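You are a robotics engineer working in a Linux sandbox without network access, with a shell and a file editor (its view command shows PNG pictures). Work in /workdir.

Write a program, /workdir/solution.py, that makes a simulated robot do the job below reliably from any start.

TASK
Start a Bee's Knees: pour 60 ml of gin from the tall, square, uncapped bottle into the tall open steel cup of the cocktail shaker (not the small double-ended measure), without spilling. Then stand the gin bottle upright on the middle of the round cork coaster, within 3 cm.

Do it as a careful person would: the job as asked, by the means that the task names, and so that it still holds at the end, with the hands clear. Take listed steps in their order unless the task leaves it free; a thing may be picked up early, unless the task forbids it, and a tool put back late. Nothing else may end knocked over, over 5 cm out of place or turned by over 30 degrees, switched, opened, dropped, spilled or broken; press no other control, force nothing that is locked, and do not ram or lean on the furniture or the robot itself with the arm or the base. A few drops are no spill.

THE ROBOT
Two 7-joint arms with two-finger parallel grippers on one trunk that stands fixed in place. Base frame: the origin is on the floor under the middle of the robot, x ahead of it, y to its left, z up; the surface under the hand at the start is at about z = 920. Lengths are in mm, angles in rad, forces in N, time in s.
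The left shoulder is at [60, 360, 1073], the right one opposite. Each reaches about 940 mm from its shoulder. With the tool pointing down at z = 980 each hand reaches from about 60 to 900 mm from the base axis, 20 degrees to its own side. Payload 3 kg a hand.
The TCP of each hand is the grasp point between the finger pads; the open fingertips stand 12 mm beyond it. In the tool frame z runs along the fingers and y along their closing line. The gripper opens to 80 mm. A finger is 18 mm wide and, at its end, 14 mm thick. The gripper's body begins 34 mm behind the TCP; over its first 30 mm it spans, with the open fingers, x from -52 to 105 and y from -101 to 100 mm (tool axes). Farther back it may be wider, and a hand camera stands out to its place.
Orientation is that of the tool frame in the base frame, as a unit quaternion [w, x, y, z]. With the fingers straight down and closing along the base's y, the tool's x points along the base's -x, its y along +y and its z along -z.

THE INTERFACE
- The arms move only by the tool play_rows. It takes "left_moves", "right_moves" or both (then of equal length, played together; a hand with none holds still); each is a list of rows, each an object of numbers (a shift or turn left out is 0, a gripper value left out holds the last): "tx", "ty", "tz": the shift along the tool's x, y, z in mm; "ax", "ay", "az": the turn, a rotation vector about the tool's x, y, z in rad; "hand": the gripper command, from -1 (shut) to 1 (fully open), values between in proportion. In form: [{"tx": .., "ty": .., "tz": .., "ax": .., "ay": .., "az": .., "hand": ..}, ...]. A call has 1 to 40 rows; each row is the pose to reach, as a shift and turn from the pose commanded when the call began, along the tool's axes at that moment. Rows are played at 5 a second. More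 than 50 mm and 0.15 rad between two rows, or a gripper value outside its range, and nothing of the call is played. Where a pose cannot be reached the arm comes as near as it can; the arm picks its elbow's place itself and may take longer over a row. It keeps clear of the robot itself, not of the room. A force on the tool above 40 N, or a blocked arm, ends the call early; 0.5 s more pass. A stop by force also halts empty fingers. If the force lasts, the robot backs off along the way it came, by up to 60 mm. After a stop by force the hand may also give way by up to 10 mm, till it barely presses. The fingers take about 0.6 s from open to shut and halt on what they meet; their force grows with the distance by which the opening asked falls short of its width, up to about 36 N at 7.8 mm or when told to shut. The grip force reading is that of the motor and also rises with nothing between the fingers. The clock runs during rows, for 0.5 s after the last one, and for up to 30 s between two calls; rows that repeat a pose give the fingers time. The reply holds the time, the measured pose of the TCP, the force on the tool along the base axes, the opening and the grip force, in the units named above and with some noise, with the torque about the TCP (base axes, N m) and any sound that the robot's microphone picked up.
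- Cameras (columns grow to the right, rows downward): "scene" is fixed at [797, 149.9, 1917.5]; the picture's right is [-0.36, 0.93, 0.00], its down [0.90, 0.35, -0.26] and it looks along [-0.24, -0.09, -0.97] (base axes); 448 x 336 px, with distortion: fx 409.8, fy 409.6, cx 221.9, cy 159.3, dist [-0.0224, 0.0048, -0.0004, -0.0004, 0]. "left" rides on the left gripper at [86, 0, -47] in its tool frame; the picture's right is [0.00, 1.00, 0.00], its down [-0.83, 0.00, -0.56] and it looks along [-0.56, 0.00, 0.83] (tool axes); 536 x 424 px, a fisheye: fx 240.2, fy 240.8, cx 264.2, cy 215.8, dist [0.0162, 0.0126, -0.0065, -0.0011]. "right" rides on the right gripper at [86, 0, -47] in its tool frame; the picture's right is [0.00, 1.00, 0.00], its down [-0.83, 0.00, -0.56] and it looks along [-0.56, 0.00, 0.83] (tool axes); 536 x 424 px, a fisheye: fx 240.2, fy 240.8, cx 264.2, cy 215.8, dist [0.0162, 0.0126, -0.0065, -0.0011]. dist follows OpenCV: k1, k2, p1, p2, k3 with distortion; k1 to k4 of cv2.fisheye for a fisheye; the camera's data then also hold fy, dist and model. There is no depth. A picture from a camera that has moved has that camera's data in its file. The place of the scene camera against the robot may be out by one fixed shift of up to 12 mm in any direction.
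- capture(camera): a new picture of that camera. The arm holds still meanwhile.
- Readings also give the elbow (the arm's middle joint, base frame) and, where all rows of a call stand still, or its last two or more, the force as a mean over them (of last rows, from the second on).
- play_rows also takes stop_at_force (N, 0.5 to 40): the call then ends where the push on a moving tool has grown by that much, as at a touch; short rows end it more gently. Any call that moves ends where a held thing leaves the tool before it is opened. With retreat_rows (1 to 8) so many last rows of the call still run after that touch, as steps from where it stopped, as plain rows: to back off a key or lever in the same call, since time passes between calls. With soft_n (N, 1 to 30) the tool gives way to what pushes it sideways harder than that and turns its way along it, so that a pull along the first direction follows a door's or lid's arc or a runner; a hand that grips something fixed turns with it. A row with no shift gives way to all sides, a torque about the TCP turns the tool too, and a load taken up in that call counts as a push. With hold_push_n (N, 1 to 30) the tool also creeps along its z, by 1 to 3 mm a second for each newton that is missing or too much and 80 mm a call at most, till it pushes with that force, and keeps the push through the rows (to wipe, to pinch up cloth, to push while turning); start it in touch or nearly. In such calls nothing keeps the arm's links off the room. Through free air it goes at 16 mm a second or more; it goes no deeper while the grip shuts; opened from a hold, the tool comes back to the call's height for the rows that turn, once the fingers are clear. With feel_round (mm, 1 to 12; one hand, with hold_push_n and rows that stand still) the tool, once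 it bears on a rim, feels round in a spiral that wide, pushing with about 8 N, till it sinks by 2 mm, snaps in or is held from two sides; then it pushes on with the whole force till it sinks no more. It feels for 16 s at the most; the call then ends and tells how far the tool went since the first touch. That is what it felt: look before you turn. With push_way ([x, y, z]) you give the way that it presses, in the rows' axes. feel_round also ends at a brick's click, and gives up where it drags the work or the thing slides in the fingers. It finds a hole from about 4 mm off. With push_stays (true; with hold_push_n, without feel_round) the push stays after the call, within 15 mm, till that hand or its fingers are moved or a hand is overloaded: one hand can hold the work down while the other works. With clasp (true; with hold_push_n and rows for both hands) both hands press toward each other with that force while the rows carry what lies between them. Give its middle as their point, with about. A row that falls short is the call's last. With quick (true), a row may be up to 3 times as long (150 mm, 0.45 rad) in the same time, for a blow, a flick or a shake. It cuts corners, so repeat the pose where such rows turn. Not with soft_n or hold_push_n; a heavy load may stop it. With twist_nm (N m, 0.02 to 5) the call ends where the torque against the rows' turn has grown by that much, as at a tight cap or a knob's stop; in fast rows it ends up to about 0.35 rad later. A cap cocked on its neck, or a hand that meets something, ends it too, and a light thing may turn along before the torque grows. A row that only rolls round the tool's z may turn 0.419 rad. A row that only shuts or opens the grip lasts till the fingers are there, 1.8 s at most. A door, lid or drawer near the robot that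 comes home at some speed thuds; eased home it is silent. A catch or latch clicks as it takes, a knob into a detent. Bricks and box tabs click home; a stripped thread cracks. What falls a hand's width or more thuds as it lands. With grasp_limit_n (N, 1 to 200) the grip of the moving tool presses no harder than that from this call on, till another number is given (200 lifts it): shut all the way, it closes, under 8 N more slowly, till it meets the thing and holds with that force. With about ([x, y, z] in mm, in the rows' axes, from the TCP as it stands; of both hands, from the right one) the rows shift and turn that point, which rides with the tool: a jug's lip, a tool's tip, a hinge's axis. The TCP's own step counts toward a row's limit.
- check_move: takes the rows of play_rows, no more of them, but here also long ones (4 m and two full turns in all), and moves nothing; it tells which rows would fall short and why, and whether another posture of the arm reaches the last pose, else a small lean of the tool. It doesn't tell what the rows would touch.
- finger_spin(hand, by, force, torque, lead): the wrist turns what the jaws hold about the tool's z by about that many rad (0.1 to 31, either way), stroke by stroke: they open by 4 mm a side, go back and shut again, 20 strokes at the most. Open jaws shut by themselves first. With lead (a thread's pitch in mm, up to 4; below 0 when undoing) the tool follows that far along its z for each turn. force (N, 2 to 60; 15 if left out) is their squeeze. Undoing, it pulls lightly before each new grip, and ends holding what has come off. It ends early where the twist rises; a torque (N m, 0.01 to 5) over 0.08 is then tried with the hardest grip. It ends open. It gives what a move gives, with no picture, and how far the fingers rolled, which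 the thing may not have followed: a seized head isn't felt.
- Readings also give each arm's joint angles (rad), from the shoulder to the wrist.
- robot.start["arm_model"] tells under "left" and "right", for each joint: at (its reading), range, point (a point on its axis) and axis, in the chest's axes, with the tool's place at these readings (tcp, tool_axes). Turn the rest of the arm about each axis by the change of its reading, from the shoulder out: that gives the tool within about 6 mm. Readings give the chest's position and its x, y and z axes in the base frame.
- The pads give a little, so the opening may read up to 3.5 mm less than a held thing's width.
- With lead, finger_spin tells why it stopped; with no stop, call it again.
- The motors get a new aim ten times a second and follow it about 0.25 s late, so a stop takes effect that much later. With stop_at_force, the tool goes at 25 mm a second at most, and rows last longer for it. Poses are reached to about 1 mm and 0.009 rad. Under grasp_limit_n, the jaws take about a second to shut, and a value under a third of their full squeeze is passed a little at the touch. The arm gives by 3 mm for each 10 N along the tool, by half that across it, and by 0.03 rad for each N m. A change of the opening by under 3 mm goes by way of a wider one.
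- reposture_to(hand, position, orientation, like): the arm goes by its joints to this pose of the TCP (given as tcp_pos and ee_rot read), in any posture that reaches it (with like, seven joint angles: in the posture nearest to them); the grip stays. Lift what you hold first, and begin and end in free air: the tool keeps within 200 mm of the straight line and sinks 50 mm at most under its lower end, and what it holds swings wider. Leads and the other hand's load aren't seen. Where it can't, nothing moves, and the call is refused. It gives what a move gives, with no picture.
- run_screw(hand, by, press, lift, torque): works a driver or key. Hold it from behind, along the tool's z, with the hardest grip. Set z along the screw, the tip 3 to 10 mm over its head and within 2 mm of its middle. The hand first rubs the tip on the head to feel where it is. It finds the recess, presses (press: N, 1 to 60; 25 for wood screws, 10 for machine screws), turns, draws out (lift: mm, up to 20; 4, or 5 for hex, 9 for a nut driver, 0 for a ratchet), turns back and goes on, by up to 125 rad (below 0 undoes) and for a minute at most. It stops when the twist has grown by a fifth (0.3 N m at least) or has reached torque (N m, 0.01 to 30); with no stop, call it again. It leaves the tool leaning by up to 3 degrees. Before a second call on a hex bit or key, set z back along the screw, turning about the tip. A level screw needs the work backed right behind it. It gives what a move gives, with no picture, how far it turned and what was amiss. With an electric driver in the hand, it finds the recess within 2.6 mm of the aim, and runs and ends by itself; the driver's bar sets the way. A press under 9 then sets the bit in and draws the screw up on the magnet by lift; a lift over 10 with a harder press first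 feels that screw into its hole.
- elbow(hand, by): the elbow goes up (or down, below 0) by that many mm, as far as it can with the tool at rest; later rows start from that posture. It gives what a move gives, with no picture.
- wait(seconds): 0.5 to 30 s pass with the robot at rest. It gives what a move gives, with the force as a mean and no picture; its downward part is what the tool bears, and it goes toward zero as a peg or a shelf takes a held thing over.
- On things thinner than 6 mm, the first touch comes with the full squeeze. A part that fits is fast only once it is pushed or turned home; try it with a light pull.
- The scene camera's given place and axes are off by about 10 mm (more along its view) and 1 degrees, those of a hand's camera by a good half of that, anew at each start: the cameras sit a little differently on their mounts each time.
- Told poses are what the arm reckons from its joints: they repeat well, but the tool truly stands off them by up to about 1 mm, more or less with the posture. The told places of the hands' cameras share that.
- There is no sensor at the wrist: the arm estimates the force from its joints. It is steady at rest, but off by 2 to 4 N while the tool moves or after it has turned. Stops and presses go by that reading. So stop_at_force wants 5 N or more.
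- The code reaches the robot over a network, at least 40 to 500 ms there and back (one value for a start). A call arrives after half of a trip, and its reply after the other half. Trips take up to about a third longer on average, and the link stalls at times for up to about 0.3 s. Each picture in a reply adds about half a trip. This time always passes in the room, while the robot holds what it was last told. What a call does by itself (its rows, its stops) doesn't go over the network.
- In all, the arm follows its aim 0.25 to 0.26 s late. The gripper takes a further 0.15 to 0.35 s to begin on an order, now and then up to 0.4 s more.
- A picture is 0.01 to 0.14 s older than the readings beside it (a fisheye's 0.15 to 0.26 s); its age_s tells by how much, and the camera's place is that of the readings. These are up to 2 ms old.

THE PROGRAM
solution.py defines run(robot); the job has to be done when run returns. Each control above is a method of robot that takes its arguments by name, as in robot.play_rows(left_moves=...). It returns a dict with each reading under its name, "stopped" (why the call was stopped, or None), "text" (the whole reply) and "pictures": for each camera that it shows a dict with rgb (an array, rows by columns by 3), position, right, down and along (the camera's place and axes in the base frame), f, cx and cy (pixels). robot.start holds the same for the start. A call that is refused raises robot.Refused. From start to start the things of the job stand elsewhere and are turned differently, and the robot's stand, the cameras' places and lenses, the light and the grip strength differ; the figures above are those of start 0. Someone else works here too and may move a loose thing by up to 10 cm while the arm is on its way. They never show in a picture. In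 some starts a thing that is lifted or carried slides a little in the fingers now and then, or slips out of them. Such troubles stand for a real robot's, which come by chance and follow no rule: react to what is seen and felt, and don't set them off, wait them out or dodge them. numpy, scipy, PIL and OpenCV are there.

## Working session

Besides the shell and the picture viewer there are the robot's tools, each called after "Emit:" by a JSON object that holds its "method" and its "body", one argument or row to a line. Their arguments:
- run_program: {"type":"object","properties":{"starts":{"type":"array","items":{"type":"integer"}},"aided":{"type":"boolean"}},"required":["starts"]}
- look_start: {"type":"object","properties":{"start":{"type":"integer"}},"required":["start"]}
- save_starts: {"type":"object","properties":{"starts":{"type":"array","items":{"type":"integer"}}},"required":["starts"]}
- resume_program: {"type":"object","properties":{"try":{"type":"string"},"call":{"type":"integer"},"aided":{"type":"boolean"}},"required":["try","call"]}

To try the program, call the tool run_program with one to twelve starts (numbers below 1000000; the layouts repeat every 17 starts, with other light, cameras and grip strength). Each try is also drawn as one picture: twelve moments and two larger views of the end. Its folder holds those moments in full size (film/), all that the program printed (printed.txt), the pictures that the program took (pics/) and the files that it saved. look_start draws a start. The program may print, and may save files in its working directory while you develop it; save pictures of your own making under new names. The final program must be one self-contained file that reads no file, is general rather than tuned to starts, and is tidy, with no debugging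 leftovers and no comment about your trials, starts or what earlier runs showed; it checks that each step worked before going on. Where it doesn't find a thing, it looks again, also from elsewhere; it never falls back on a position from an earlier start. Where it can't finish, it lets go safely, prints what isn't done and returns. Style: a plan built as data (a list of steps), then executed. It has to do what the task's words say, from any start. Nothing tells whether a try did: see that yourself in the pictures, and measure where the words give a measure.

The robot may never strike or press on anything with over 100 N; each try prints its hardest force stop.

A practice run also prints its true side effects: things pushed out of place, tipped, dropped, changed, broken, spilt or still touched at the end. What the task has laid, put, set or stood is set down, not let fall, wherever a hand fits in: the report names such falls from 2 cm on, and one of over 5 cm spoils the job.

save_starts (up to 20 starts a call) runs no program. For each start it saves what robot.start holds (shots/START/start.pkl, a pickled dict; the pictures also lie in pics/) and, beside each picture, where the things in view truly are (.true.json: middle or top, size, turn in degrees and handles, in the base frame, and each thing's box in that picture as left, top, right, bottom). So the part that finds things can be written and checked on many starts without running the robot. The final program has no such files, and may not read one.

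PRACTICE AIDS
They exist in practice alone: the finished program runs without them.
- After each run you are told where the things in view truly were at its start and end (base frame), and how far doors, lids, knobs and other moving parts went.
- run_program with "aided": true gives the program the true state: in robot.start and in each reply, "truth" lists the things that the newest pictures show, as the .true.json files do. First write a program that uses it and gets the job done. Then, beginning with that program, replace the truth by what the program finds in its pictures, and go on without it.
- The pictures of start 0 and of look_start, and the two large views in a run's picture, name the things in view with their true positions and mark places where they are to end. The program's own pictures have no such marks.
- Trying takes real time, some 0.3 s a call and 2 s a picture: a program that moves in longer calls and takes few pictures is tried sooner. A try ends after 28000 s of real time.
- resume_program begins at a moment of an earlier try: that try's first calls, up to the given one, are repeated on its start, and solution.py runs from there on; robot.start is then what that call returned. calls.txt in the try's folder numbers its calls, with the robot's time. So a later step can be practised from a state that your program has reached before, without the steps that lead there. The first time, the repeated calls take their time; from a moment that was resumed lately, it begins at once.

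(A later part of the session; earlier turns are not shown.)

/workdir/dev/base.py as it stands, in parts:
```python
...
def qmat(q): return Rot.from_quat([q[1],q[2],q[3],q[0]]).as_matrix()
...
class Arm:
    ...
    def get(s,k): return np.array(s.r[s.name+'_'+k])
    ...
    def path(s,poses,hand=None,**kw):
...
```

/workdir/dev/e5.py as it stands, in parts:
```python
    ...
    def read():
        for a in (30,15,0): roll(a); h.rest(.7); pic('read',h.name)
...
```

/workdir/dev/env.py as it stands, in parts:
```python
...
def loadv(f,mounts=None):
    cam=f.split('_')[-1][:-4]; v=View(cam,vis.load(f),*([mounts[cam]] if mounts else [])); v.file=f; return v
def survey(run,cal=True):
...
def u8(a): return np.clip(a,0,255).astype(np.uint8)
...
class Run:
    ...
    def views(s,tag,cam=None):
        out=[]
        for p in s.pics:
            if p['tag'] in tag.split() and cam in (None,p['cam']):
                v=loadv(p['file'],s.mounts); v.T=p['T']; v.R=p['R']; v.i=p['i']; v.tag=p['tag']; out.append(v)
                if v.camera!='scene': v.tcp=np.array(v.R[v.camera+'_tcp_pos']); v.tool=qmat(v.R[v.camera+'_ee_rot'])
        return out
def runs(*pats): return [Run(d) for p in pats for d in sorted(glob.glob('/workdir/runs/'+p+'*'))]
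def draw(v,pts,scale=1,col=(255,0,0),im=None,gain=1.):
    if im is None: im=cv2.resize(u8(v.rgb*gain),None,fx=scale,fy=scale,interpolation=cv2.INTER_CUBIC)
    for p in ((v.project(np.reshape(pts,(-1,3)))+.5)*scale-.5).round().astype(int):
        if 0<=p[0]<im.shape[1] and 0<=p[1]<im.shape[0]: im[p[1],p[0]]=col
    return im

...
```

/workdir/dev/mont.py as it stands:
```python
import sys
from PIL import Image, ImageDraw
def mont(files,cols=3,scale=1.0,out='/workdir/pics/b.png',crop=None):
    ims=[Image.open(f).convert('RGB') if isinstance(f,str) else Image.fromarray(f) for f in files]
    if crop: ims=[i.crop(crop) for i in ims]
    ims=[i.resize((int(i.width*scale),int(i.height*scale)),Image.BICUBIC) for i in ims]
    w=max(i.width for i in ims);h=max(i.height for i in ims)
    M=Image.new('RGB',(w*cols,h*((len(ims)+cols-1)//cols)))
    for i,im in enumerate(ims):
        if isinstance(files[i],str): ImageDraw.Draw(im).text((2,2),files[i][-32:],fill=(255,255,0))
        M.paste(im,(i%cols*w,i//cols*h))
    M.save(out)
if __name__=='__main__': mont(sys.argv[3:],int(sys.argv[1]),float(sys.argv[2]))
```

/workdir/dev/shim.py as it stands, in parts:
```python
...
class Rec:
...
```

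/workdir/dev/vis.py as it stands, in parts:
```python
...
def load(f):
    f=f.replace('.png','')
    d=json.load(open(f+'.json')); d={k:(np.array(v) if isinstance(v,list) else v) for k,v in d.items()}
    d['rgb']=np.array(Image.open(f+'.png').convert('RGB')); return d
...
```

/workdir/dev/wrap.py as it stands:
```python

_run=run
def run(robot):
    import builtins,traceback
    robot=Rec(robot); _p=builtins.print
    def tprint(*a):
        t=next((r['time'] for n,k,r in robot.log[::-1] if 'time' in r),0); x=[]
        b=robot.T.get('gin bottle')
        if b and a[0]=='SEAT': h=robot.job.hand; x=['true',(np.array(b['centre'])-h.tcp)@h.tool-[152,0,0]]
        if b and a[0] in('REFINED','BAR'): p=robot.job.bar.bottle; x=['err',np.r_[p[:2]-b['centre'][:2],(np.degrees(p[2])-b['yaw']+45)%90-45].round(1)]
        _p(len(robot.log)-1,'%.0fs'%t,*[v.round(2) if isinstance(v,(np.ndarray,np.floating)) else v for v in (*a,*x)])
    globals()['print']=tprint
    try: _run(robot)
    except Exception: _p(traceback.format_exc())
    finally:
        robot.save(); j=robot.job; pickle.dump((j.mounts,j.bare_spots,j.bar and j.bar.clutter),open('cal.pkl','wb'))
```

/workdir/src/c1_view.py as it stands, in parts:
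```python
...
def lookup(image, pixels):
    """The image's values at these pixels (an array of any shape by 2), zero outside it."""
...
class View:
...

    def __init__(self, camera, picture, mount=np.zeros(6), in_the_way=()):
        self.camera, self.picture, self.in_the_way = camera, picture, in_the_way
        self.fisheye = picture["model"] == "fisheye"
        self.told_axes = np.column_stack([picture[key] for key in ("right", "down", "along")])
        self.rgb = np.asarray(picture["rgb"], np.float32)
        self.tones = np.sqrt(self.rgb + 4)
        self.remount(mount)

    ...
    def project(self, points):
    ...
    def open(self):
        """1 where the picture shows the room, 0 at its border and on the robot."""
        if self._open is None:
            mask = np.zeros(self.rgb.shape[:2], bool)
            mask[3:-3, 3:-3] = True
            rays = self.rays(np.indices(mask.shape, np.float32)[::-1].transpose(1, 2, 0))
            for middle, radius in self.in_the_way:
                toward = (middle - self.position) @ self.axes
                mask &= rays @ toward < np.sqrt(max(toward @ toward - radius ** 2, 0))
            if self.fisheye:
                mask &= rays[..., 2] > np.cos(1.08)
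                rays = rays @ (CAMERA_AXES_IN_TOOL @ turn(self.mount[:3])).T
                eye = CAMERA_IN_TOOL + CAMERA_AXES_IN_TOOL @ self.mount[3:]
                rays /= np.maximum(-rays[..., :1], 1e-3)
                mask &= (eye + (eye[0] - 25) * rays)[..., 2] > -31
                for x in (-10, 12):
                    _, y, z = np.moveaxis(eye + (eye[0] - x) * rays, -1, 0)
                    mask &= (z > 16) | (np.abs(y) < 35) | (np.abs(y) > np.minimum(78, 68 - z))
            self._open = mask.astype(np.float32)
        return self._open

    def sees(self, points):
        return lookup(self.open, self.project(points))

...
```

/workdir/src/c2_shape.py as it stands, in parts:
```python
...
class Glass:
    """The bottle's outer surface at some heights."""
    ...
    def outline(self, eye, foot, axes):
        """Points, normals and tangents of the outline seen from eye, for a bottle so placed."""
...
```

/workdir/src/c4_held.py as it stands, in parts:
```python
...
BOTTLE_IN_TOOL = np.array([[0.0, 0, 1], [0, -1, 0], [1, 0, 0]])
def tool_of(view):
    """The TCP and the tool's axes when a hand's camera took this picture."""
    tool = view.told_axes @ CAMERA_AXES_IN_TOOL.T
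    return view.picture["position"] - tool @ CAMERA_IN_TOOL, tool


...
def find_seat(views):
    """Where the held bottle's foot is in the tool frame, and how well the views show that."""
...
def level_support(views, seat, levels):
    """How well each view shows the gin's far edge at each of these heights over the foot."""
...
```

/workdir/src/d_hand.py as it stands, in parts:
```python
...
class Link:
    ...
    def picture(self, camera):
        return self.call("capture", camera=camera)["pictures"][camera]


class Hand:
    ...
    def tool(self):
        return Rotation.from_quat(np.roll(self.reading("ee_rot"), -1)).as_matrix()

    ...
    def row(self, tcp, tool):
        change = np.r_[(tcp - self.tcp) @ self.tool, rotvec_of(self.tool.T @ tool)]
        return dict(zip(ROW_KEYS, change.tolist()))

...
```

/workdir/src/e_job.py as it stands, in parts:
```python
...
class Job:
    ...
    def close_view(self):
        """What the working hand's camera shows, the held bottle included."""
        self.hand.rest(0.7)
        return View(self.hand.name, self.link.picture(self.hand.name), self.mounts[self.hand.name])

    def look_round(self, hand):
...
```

Emit:
{"method": "run_program", "body": {
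  "starts": [39],
  "aided": true
}}

```text
start 39: the program ran to its end; ended at 379 s after 196 calls; force stops 0; side effects: spilled 64 ml or g; something was spilt; picture: runs/012_start39/film.png
truly, at the start (base frame, mm): gin bottle middle [787.0, 106.0, 1072.0], turned -29.0 degrees; cocktail shaker middle [524.0, 97.0, 995.0], turned -176.0 degrees; coaster middle [679.0, -97.0, 923.0], turned 157.0 degrees; jigger middle [515.0, 285.0, 978.0], turned -90.0 degrees; cocktail glass middle [456.0, -206.0, 979.0], turned -90.0 degrees; shaker lid middle [653.0, 260.0, 956.0], turned -90.0 degrees; coupe glass middle [385.0, -305.0, 979.0], turned -90.0 degrees
truly, at the end (base frame, mm): gin bottle middle [804.0, -52.0, 1072.0], turned -7.0 degrees; cocktail shaker middle [524.0, 97.0, 995.0], turned -176.0 degrees; coaster middle [679.0, -97.0, 923.0], turned 157.0 degrees
truly, parts that move: middle bar drawer slides from 0 (shut) to 320 (open) mm: 0 at the start, 0 to 0 on the way, 0 at the end
10.44573554032078)]
39 62s REFUSED [-0.44 -0.23 -0.2   1.17  0.24  2.18 -1.46] [-0.31 -0.05  0.13  1.37  0.87  1.57 -0.47]
47 95s SEE [-1.5 -1.5  0. ] 0.25
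50 104s SEE [0.  1.5 0. ] 0.29
53 111s SEE [0.5 3.  0. ] 0.29
53 111s REFINED [786.4 105.2   1.1] drift [-0.    0.   -0.   -0.   -0.01  0.    0.01] err [-0.6 -0.8  1.9]
59 123s SEAT [-139.2   -0.1   10.1] 0.19 75.0 34.3 true [-139.28    0.16    9.72]
60 127s LIFTED drift [-0.   -0.    0.    0.    0.01 -0.   -0.01]
60 127s POUR AT 72.0 -1.0 0.39 [-0.14  0.44  0.64  1.84  1.93  0.84  0.69]
65 130s AGAIN shaker's cup [1. 1.] 0.31
67 134s SEAT [-139.3   -0.1   10.2] 0.23 75.0 33.9 true [-139.39    0.06    9.28]
69 147s TOUCH 0.5
82 165s SEAT [-133.2    0.5   10.1] 0.19 75.0 33.9 true [-134.38    0.07    9.32]
82 165s READ 183.9 0.31 0.18
82 165s LEVEL 183.9 tilt None onset 81.3
83 173s TOUCH 1.5
96 190s SEAT [-147.7   -0.1    7.5] 0.19 75.0 34.0 true [-148.2     0.13    6.99]
96 190s READ 186.3 0.32 0.16
96 190s LEVEL 186.3 tilt None onset 81.3
97 196s TOUCH 0.2
110 213s SEAT [-153.4   -0.2    8. ] 0.21 75.0 33.9 true [-153.4    -0.16    7.62]
110 213s READ 186.1 0.32 0.16
110 213s LEVEL 186.1 tilt None onset 81.3
111 220s TOUCH 0.4
124 236s SEAT [-161.4   -0.4    9.2] 0.25 75.0 34.2 true [-161.79    0.72    9.4 ]
124 236s READ 187.1 0.3 0.21
124 236s LEVEL 187.1 tilt None onset 81.3
125 242s TOUCH 0.0
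138 260s SEAT [-139.3   -0.1    9.7] 0.19 75.0 34.5 true [-140.89    0.36    8.62]
138 260s READ 183.0 0.27 0.15
138 260s LEVEL 183.0 tilt None onset 81.3
148 274s SEAT [-139.9   -0.2    9.4] 0.18 75.0 34.5 true [-140.18    0.52    8.63]
148 274s READ 185.7 0.33 0.14
148 274s LEVEL 185.7 tilt None onset 81.3
148 274s RIM [-66.  13.] 0.29
159 292s SEAT [-140.     0.1    9.6] 0.18 75.0 34.3 true [-140.6     0.84    9.42]
159 292s READ 174.9 0.34 0.11
159 292s LEVEL 174.9 tilt 83.57 onset 80.52
159 292s RIM [-65.  12.] 0.31
170 309s SEAT [-139.8    0.3    9.8] 0.18 75.0 33.7 true [-141.      0.05    9.58]
170 309s READ 173.9 0.33 0.18
170 309s LEVEL 173.9 tilt 82.19 onset 80.78
170 309s RIM [-65.5  12.5] 0.31
181 327s SEAT [-140.3    0.3    9.5] 0.18 75.0 33.9 true [-141.      0.02    9.68]
181 327s READ 172.1 0.34 0.22
181 327s LEVEL 172.1 tilt 82.32 onset 80.54
183 332s LIFTED drift [ 0.02 -0.   -0.02  0.    0.   -0.    0.  ]
186 348s SEAT [-139.9    0.3    9.9] 0.23 75.0 33.3 true [-140.9     0.12    9.26]
188 362s TOUCH 1.1
195 379s Done: 63 ml poured, and the bottle stands 135 mm from the coaster's middle.
```

```bash
cd /workdir/dev; cat >> env.py <<'E'
class Run2:
    """A run of the whole program."""
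    def __init__(s,name):
        s.dir=name if '/' in name else glob.glob('/workdir/runs/'+name+'*')[0]; s.name=os.path.basename(s.dir); s.log=pickle.load(open(s.dir+'/log.pkl','rb')); s.pics=[]; R={}; T={}
        s.mounts,s.spots,s.clutter=pickle.load(open(s.dir+'/cal.pkl','rb'))
        files=sorted(f for f in glob.glob(s.dir+'/pics/*.png') if '/000_' not in f); k=0
        for i,(n,kw,r) in enumerate(s.log):
            R={**R,**r}; T={**T,**{t['name']:t for t in r.get('truth') or []}}
            if n=='capture' and k<len(files):
                assert files[k].endswith(kw['camera']+'.png')
                s.pics.append(dict(i=i,file=files[k],cam=kw['camera'],R=R,T=T)); k+=1
        s.lines=[l.split(None,3) for l in open(s.dir+'/printed.txt') if l[:1].isdigit()]
    def at(s,tag): return [int(l[0]) for l in s.lines if l[2]==tag]
    def last(s,i,n=1):
        out=[]
        for p in [p for p in s.pics if p['i']<=i][-n:]:
            v=loadv(p['file'],s.mounts); v.T=p['T']; v.R=p['R']; v.i=p['i']; out.append(v)
            if v.camera!='scene':
                v.tcp,v.tool=tool_of(v)
                if 'gin bottle' in v.T: v.true=(np.array(v.T['gin bottle']['centre'])-v.tcp)@v.tool-[152,0,0]
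        return out
def runs2(*pats): return [Run2(d) for p in pats for d in sorted(glob.glob('/workdir/runs/'+p+'*'))]
E
cat > t32.py <<'E'
from env import *
r=Run2('012'); L=np.arange(165,195,.1); ims=[]
for i in r.at('READ'):
    V=r.last(i,3); seat,s=find_seat(V); S=level_support(V,seat,L); o=[]
    for m in S:
        pk=[j for j in range(1,len(L)-1) if m[j]>=m[max(0,j-4):j+5].max()]; pk=sorted(pk,key=lambda j:-m[j])[:3]
        o.append(' '.join('%.1f:%.0f'%(L[j],100*m[j]) for j in pk))
    print(i,' | '.join(o))
    if i in (138,148,181):
        ims+=[cv2.resize(u8(v.rgb*1.7)[70:270,130:400],None,fx=2,fy=2,interpolation=cv2.INTER_CUBIC) for v in V]
mont(ims,3)
E
python t32.py
```

```text
82 182.5:30 183.9:28 176.2:5 | 182.6:31 183.8:29 171.0:13 | 170.6:38 184.0:36 182.5:27
96 186.3:26 184.2:25 168.1:10 | 186.3:33 184.0:28 168.9:15 | 186.2:37 171.0:23 184.5:21
110 184.1:30 186.1:29 192.7:7 | 186.2:33 183.8:28 169.9:13 | 186.1:34 175.2:8 193.9:6
124 184.9:31 187.2:31 168.4:1 | 187.1:31 184.8:27 177.4:14 | 187.0:28 184.2:20 191.8:12
138 183.0:26 184.9:22 175.5:8 | 183.0:29 185.1:28 173.0:12 | 170.5:35 185.0:30 183.1:28
148 185.8:31 183.8:29 175.2:11 | 185.6:29 183.7:26 176.8:16 | 185.7:38 171.4:31 183.6:27
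159 174.9:34 177.0:30 180.8:5 | 175.1:34 176.8:33 169.3:14 | 174.8:33 176.7:31 166.7:28
170 172.2:35 173.9:34 178.7:7 | 174.0:34 172.2:30 168.2:9 | 172.6:33 173.9:32 165.1:25
181 171.9:39 170.3:35 175.8:12 | 170.1:33 172.2:30 175.1:13 | 172.1:34 170.2:28 176.8:6
```

View /workdir/pics/b.png

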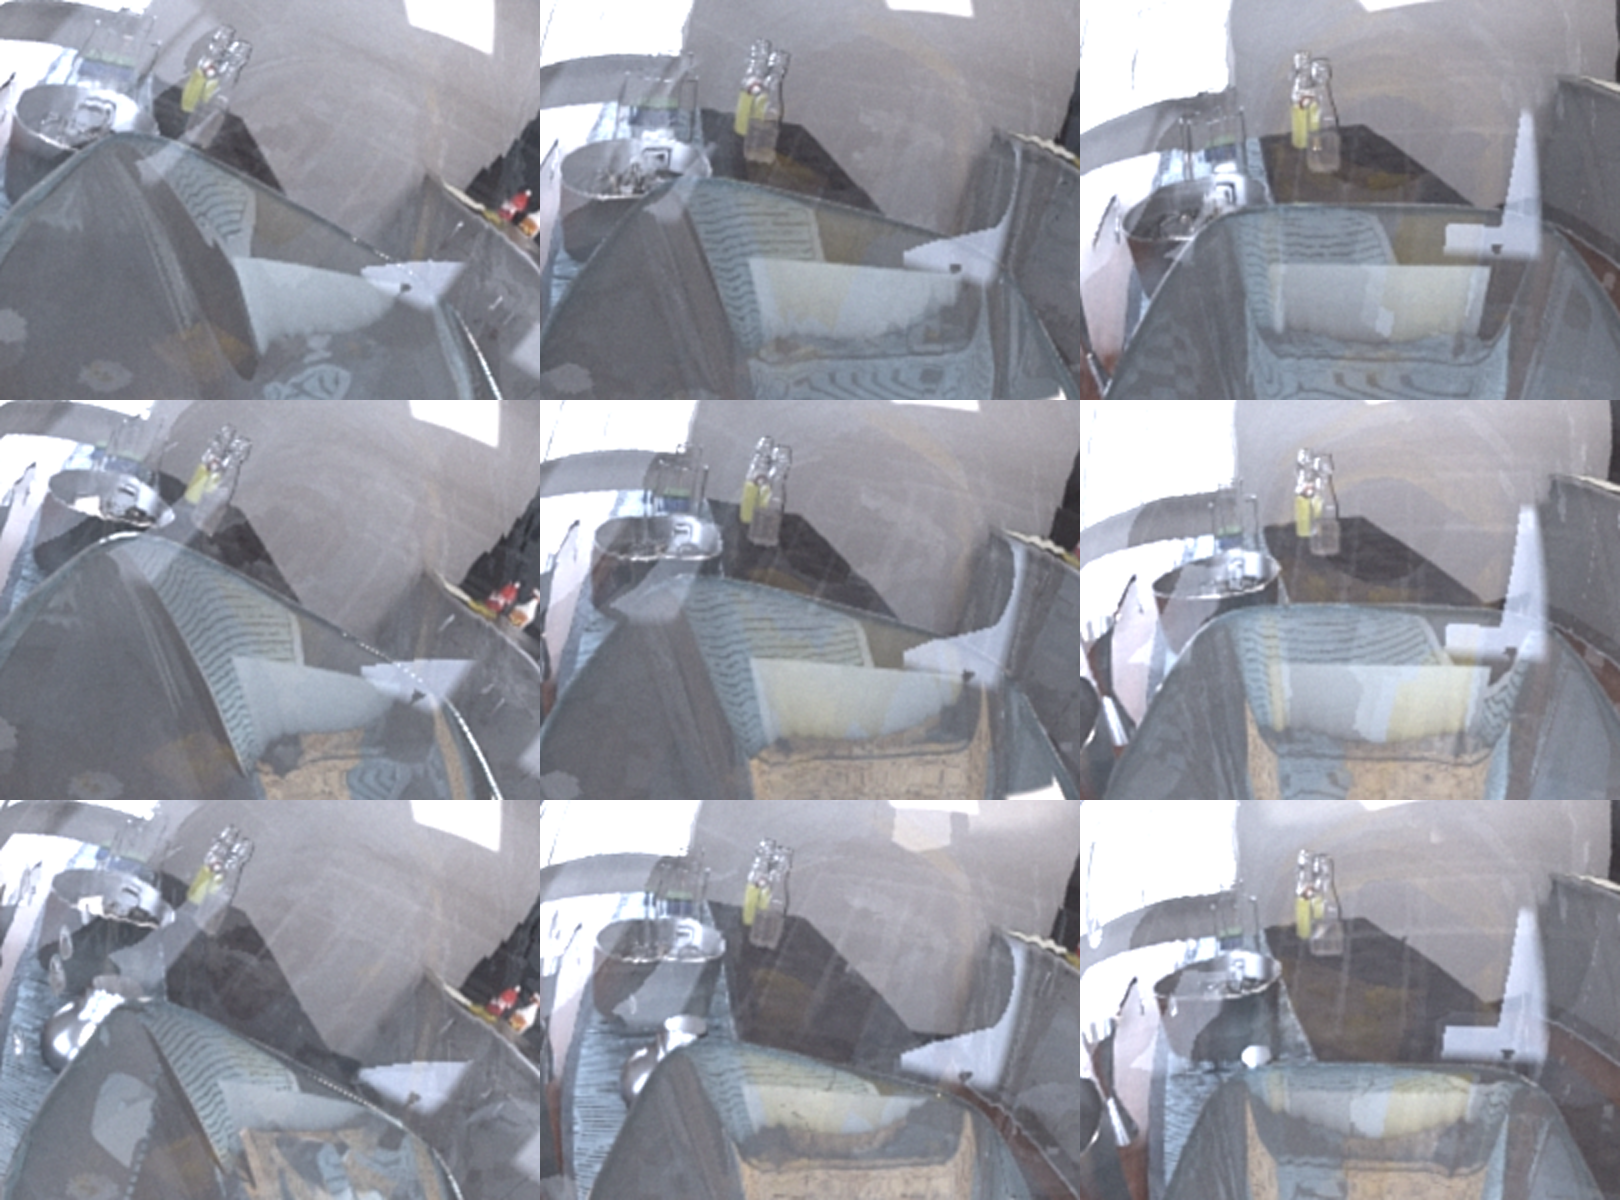

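```bash
cd /workdir/dev; cat > t33.py <<'E'
from env import *
L=np.arange(140,200,.1); D=[]
for r in runs('008','009'):
    V=r.views('read')
    for k in range(0,len(V)-2,3):
        seat,s=find_seat(V[k:k+3])
        if s>.16: D.append((r.name,seat,level_support(V[k:k+3],seat,L)))
for r in runs2('011','012'):
    for i in r.at('READ'):
        V=r.last(i,3); seat,s=find_seat(V); D.append((r.name,seat,level_support(V,seat,L)))
pickle.dump(D,open('prof.pkl','wb'))
E
python t33.py; cat > t34.py <<'E'
from env import *
L=np.arange(140,200,.1); D=pickle.load(open('prof.pkl','rb')); ims=[]
for n,seat,S in D:
    m=S.mean(0); c=ndimage.gaussian_filter1d(m,10).argmax(); im=np.full((150,260,3),255,np.uint8)
    for p,col in zip([*S,m],[(255,160,160),(130,220,130),(160,160,255),(0,0,0)]):
        seg=p[c-65:c+65]; cv2.polylines(im,[np.c_[np.arange(len(seg))*2,130-seg*200].astype(np.int32)],False,col,1,cv2.LINE_AA)
    cv2.putText(im,'%s %.0f %.1f'%(n[-2:],-seat[0],L[c]),(2,12),0,.4,(0,0,0)); im[:,-1]=0; ims.append(im)
mont(ims,6)
E
python t34.py
```

```text
(no output)
```

View /workdir/pics/b.png

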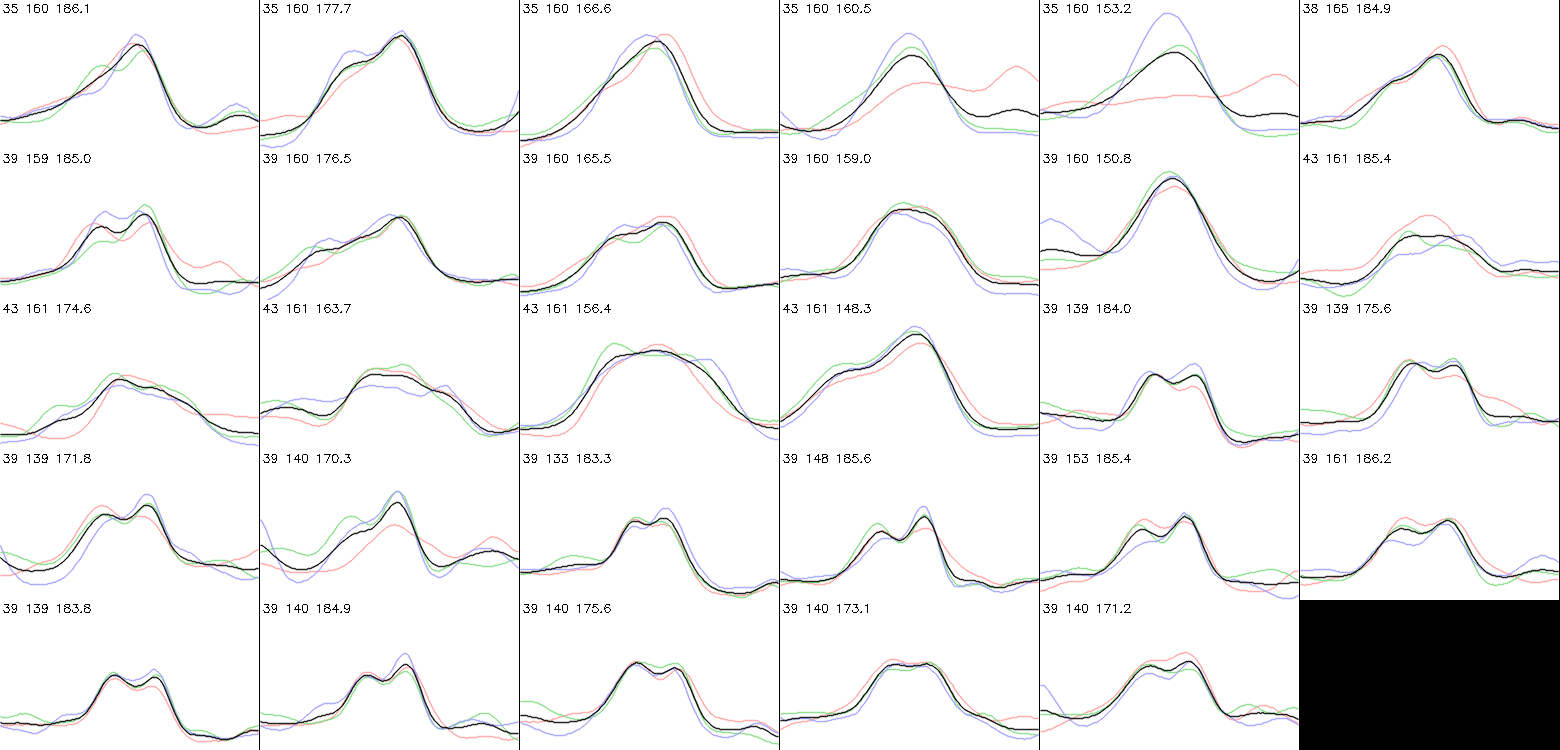

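```bash
cd /workdir/dev; cat > t35.py <<'E'
from env import *
r=Run2('012'); ims=[]; off=np.arange(-6,4,.125); G=Glass(np.arange(150,283,.5))
for i in (82,138,148,124):
    V=r.last(i,3); seat,s=find_seat(V); row=[]
    for v in V:
        ax=v.tool@BOTTLE_IN_TOOL; foot=v.tcp+v.tool@seat; p,n,t=G.outline(v.position,foot,ax); loc=(p-foot)@ax
        for sd in (1,-1):
            k=loc[:,1]*sd>0; im=u8(1.6*lookup(v.rgb,v.project(p[k][:,None]+off[:,None]*n[k][:,None])))[::-1].copy(); im[::6,48]=(255,0,0); im[v.sees(p[k])[::-1]<.5,-3:]=(0,0,255); row.append(im)
    ims.append(np.hstack(row))
v=r.last(148)[0]; seat,_=find_seat([v]); ims.append(draw(v,G.outline(v.position,v.tcp+v.tool@seat,v.tool@BOTTLE_IN_TOOL)[0],gain=1.5))
v=r.last(148,3)[0]; ims.append(draw(v,G.outline(v.position,v.tcp+v.tool@seat,v.tool@BOTTLE_IN_TOOL)[0],gain=1.5))
mont(ims,3)
E
python t35.py
```

```text
(no output)
```

View /workdir/pics/b.png

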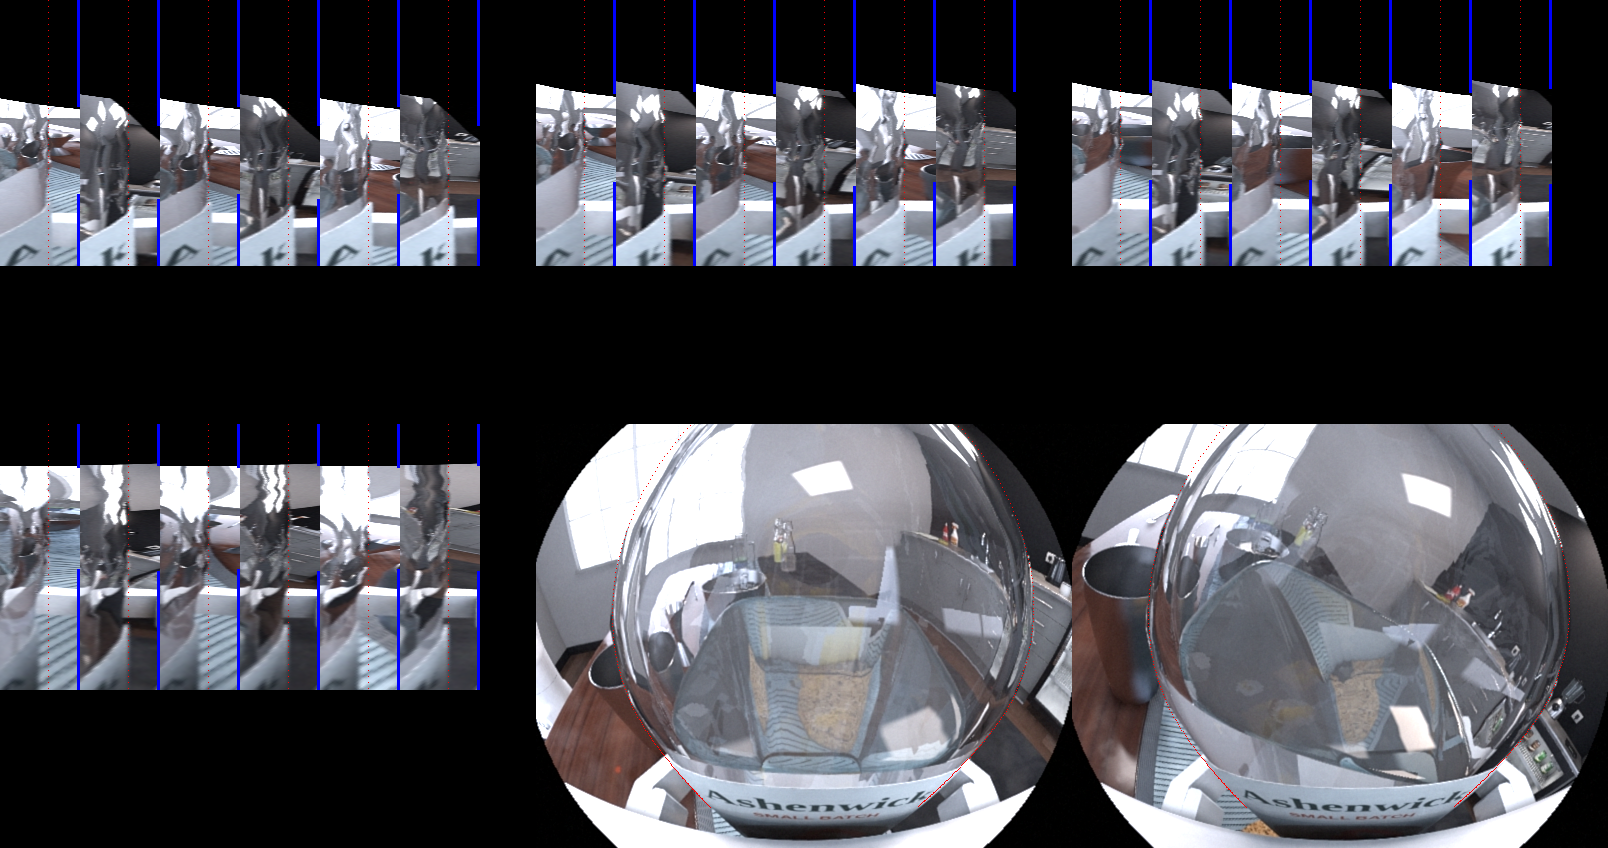

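```bash
cd /workdir; python - <<'E'
p='src/c1_view.py'; s=open(p).read()
s=s.replace('''    def __init__(self, camera, picture, mount=np.zeros(6), in_the_way=()):
        self.camera, self.picture, self.in_the_way = camera, picture, in_the_way
''','''    def __init__(self, camera, picture, mount, in_the_way=(), fingers_in_the_way=True):
        self.camera, self.picture = camera, picture
        self.in_the_way, self.fingers_in_the_way = in_the_way, fingers_in_the_way
''')
s=s.replace("for x in (-10, 12):","for x in (-10, 12) if self.fingers_in_the_way else ():")
open(p,'w').write(s)
p='src/e_job.py'; s=open(p).read()
s=s.replace("""self.link.picture(self.hand.name), self.mounts[self.hand.name])
""","""self.link.picture(self.hand.name), self.mounts[self.hand.name],
                    fingers_in_the_way=False)
""")
open(p,'w').write(s)
p='dev/env.py'; s=open(p).read()
s=s.replace("*([mounts[cam]] if mounts else [])","mounts[cam] if mounts else np.zeros(6)")
s=s.replace("open(s.dir+'/printed.txt')","open(s.dir+('/notes.txt' if os.path.exists(s.dir+'/notes.txt') else '/printed.txt'))")
open(p,'w').write(s)
p='dev/wrap.py'; s=open(p).read()
s=s.replace("for v in (*a,*x)])","for v in (*a,*x)],file=notes,flush=True)\n        if not a[0].isupper(): _p(len(robot.log)-1,*a)")
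s=s.replace("robot=Rec(robot);","robot=Rec(robot); notes=open('notes.txt','w');")
open(p,'w').write(s)
E
cd dev; cat > t36.py <<'E'
from env import *
L=np.arange(160,200,.1)
R=runs2('011','012')
for fing,h0 in ((True,170),(False,170),(False,150),(False,120)):
    SHOULDER=Glass(np.r_[np.arange(h0,170,2.),np.arange(170,283,1.)]); o=[]
    for r in R:
        for i in r.at('READ'):
            V=r.last(i,3)
            for v in V: v.fingers_in_the_way=fing
            seat,s=find_seat(V); m=level_support(V,seat,L).mean(0); c=ndimage.gaussian_filter1d(m,10).argmax(); d=-ndimage.gaussian_filter1d(m,6,order=1)
            o.append(np.r_[seat[0],(seat-np.mean([v.true for v in V],0))[[0,2]],s,L[c],L[c+d[c:c+35].argmax()]])
    print(fing,h0); print(np.array(o).T.round(2))
E
python t36.py
```

```text
True 170
[[-139.2  -139.4  -139.2  -139.7  -133.2  -147.7  -153.4  -161.4  -139.3  -139.9  -140.   -139.8  -140.3 ]
 [   0.44    0.75    0.69    0.28    1.23    0.16   -0.18   -0.71    0.71    0.34    0.27    0.5    -0.04]
 [   0.18    0.61    0.45    0.3     0.6    -0.02   -0.27   -1.01    0.47    0.08   -0.11    0.18   -0.17]
 [   0.2     0.21    0.21    0.21    0.19    0.19    0.21    0.25    0.19    0.18    0.18    0.18    0.18]
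 [ 184.    175.6   171.8   170.3   183.3   185.6   185.4   186.2   183.8   184.9   175.6   173.1   171.2 ]
 [ 186.2   177.7   173.6   171.6   185.1   187.2   187.1   188.1   185.9   186.6   177.8   175.1   173.2 ]]
False 170
[[-139.1  -139.5  -139.2  -139.8  -134.2  -147.7  -153.3  -161.   -139.3  -139.7  -139.9  -140.   -140.1 ]
 [   0.54    0.65    0.69    0.18    0.23    0.16   -0.08   -0.31    0.71    0.54    0.37    0.3     0.16]
 [   0.18    0.51    0.45    0.2     0.1    -0.02   -0.17   -0.41    0.37    0.18   -0.11    0.08    0.03]
 [   0.2     0.21    0.21    0.21    0.2     0.18    0.21    0.24    0.21    0.21    0.21    0.22    0.21]
 [ 183.9   175.7   171.8   170.4   184.5   185.6   185.2   185.4   183.8   184.6   175.5   173.3   170.9 ]
 [ 186.1   177.9   173.6   171.8   186.3   187.2   187.    187.3   186.    186.3   177.7   175.3   172.8 ]]
False 150
[[-139.1  -139.5  -139.2  -139.8  -134.2  -147.7  -153.3  -161.   -139.3  -139.7  -139.9  -140.   -140.1 ]
 [   0.54    0.65    0.69    0.18    0.23    0.16   -0.08   -0.31    0.71    0.54    0.37    0.3     0.16]
 [   0.18    0.51    0.45    0.2     0.1    -0.02   -0.17   -0.41    0.37    0.18   -0.11    0.08    0.03]
 [   0.2     0.21    0.21    0.21    0.2     0.18    0.21    0.24    0.21    0.21    0.21    0.22    0.21]
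 [ 183.9   175.7   171.8   170.4   184.5   185.6   185.2   185.4   183.8   184.6   175.5   173.3   170.9 ]
 [ 186.1   177.9   173.6   171.8   186.3   187.2   187.    187.3   186.    186.3   177.7   175.3   172.8 ]]
False 120
[[-139.1  -139.5  -139.2  -139.8  -134.2  -147.7  -153.3  -161.   -139.3  -139.7  -139.9  -140.   -140.1 ]
 [   0.54    0.65    0.69    0.18    0.23    0.16   -0.08   -0.31    0.71    0.54    0.37    0.3     0.16]
 [   0.18    0.51    0.45    0.2     0.1    -0.02   -0.17   -0.41    0.37    0.18   -0.11    0.08    0.03]
 [   0.2     0.21    0.21    0.21    0.2     0.18    0.21    0.24    0.21    0.21    0.21    0.22    0.21]
 [ 183.9   175.7   171.8   170.4   184.5   185.6   185.2   185.4   183.8   184.6   175.5   173.3   170.9 ]
 [ 186.1   177.9   173.6   171.8   186.3   187.2   187.    187.3   186.    186.3   177.7   175.3   172.8 ]]
```

```bash
cd /workdir/dev; sed -i 's/^    SHOULDER=/    import env; env.SHOULDER=/; s/((True,170),(False,170),/(/' t36.py; python t36.py
```

```text
False 150
[[-139.6  -139.6  -139.9  -139.9  -134.1  -147.8  -153.3  -161.   -139.4  -139.8  -140.   -140.   -140.3 ]
 [   0.04    0.55   -0.01    0.08    0.33    0.06   -0.08   -0.31    0.61    0.44    0.27    0.3    -0.04]
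 [  -0.22    0.31   -0.05   -0.      0.     -0.12   -0.17   -0.41    0.27    0.08   -0.21   -0.02   -0.17]
 [   0.19    0.21    0.21    0.21    0.2     0.17    0.21    0.24    0.2     0.2     0.21    0.22    0.22]
 [ 184.6   175.9   172.8   170.6   184.4   185.7   185.2   185.4   184.    184.7   175.6   173.4   171.2 ]
 [ 186.7   178.1   174.6   172.    186.2   187.4   187.    187.3   186.1   186.4   177.9   175.4   173.1 ]]
False 120
[[-139.6  -139.7  -139.9  -139.9  -134.1  -147.8  -153.3  -161.   -139.4  -139.8  -140.   -140.   -140.3 ]
 [   0.04    0.45   -0.01    0.08    0.33    0.06   -0.08   -0.31    0.61    0.44    0.27    0.3    -0.04]
 [  -0.22    0.21   -0.05   -0.      0.     -0.12   -0.17   -0.41    0.27    0.08   -0.21   -0.02   -0.17]
 [   0.2     0.22    0.23    0.22    0.21    0.17    0.21    0.24    0.2     0.2     0.22    0.22    0.22]
 [ 184.6   176.1   172.8   170.6   184.4   185.7   185.2   185.4   184.    184.7   175.6   173.4   171.2 ]
 [ 186.7   178.2   174.6   172.    186.2   187.4   187.    187.3   186.1   186.4   177.8   175.4   173.1 ]]
```

```bash
cd /workdir/dev; cat > t37.py <<'E'
from env import *
for d in sorted(glob.glob('/workdir/runs/0'+sys.argv[1]+'*')):
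    log=pickle.load(open(d+'/log.pkl','rb')); o=[]
    for i,(n,kw,r) in enumerate(log):
        for h in ('left','right'):
            m=kw.get(h+'_moves')
            if m and list(m[0])==['az']:
                tl=lambda q: np.degrees(np.arccos(qmat(q)[2,0])); p=log[i-1]; c=tl(p[1]['orientation']); dd=abs(np.degrees(m[1]['az']))
                o.append([c,tl(p[2][h+'_ee_rot']),c+dd,c-.6*dd,tl(r[h+'_ee_rot']),r['time']-p[2]['time'],r[h+'_width'],r[h+'_grip_force']])
    if o: print(d); print(np.array(o))
E
python t37.py 08; python t37.py 09; python t37.py 1
```

```text
/workdir/runs/008_start35
[[76.   75.61 84.39 70.97 71.09  2.9  74.9  34.1 ]
 [76.   75.19 85.81 70.12 70.42  2.7  74.9  33.9 ]
 [76.   75.75 85.25 70.45 70.51  2.7  74.9  34.2 ]
 [76.   75.21 86.29 69.82 70.35  2.7  74.9  34.4 ]]
/workdir/runs/009_start38
[[76.   75.21 84.79 70.73 71.12  2.8  75.8  27.5 ]
 [76.   75.35 85.65 70.21 70.5   2.8  79.2  24.9 ]]
/workdir/runs/009_start39
[[76.   75.69 84.31 71.01 70.85  3.1  74.7  34.2 ]
 [76.   75.45 85.55 70.27 70.76  2.9  74.7  33.9 ]
 [76.   75.36 85.64 70.22 70.6   2.8  74.7  34.  ]
 [76.   74.96 86.54 69.68 69.85  2.9  74.7  33.4 ]]
/workdir/runs/009_start40
[[76.   75.3  84.7  70.78 71.08  3.   79.2  24.5 ]]
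/workdir/runs/009_start43
[[76.   75.21 84.79 70.73 71.07  2.8  74.8  32.2 ]
 [76.   75.24 85.76 70.15 70.57  3.   74.8  31.9 ]
 [76.   75.2  85.8  70.12 70.44  2.9  74.8  31.8 ]
 [76.   74.67 86.83 69.5  69.73  2.9  74.8  32.3 ]]
/workdir/runs/011_start39
[[76.   75.37 84.2  71.08 71.43  3.   75.   34.1 ]
 [76.   75.53 83.32 71.6  71.77  3.   75.   33.9 ]
 [76.   75.37 83.55 71.47 71.52  2.8  75.   34.  ]]
/workdir/runs/012_start39
[[76.   75.4  84.17 71.1  71.22  2.9  75.   33.8 ]
 [76.   75.61 82.58 72.05 72.53  2.8  75.   33.8 ]
 [76.   75.62 82.69 71.98 72.13  2.8  75.   33.4 ]]
```

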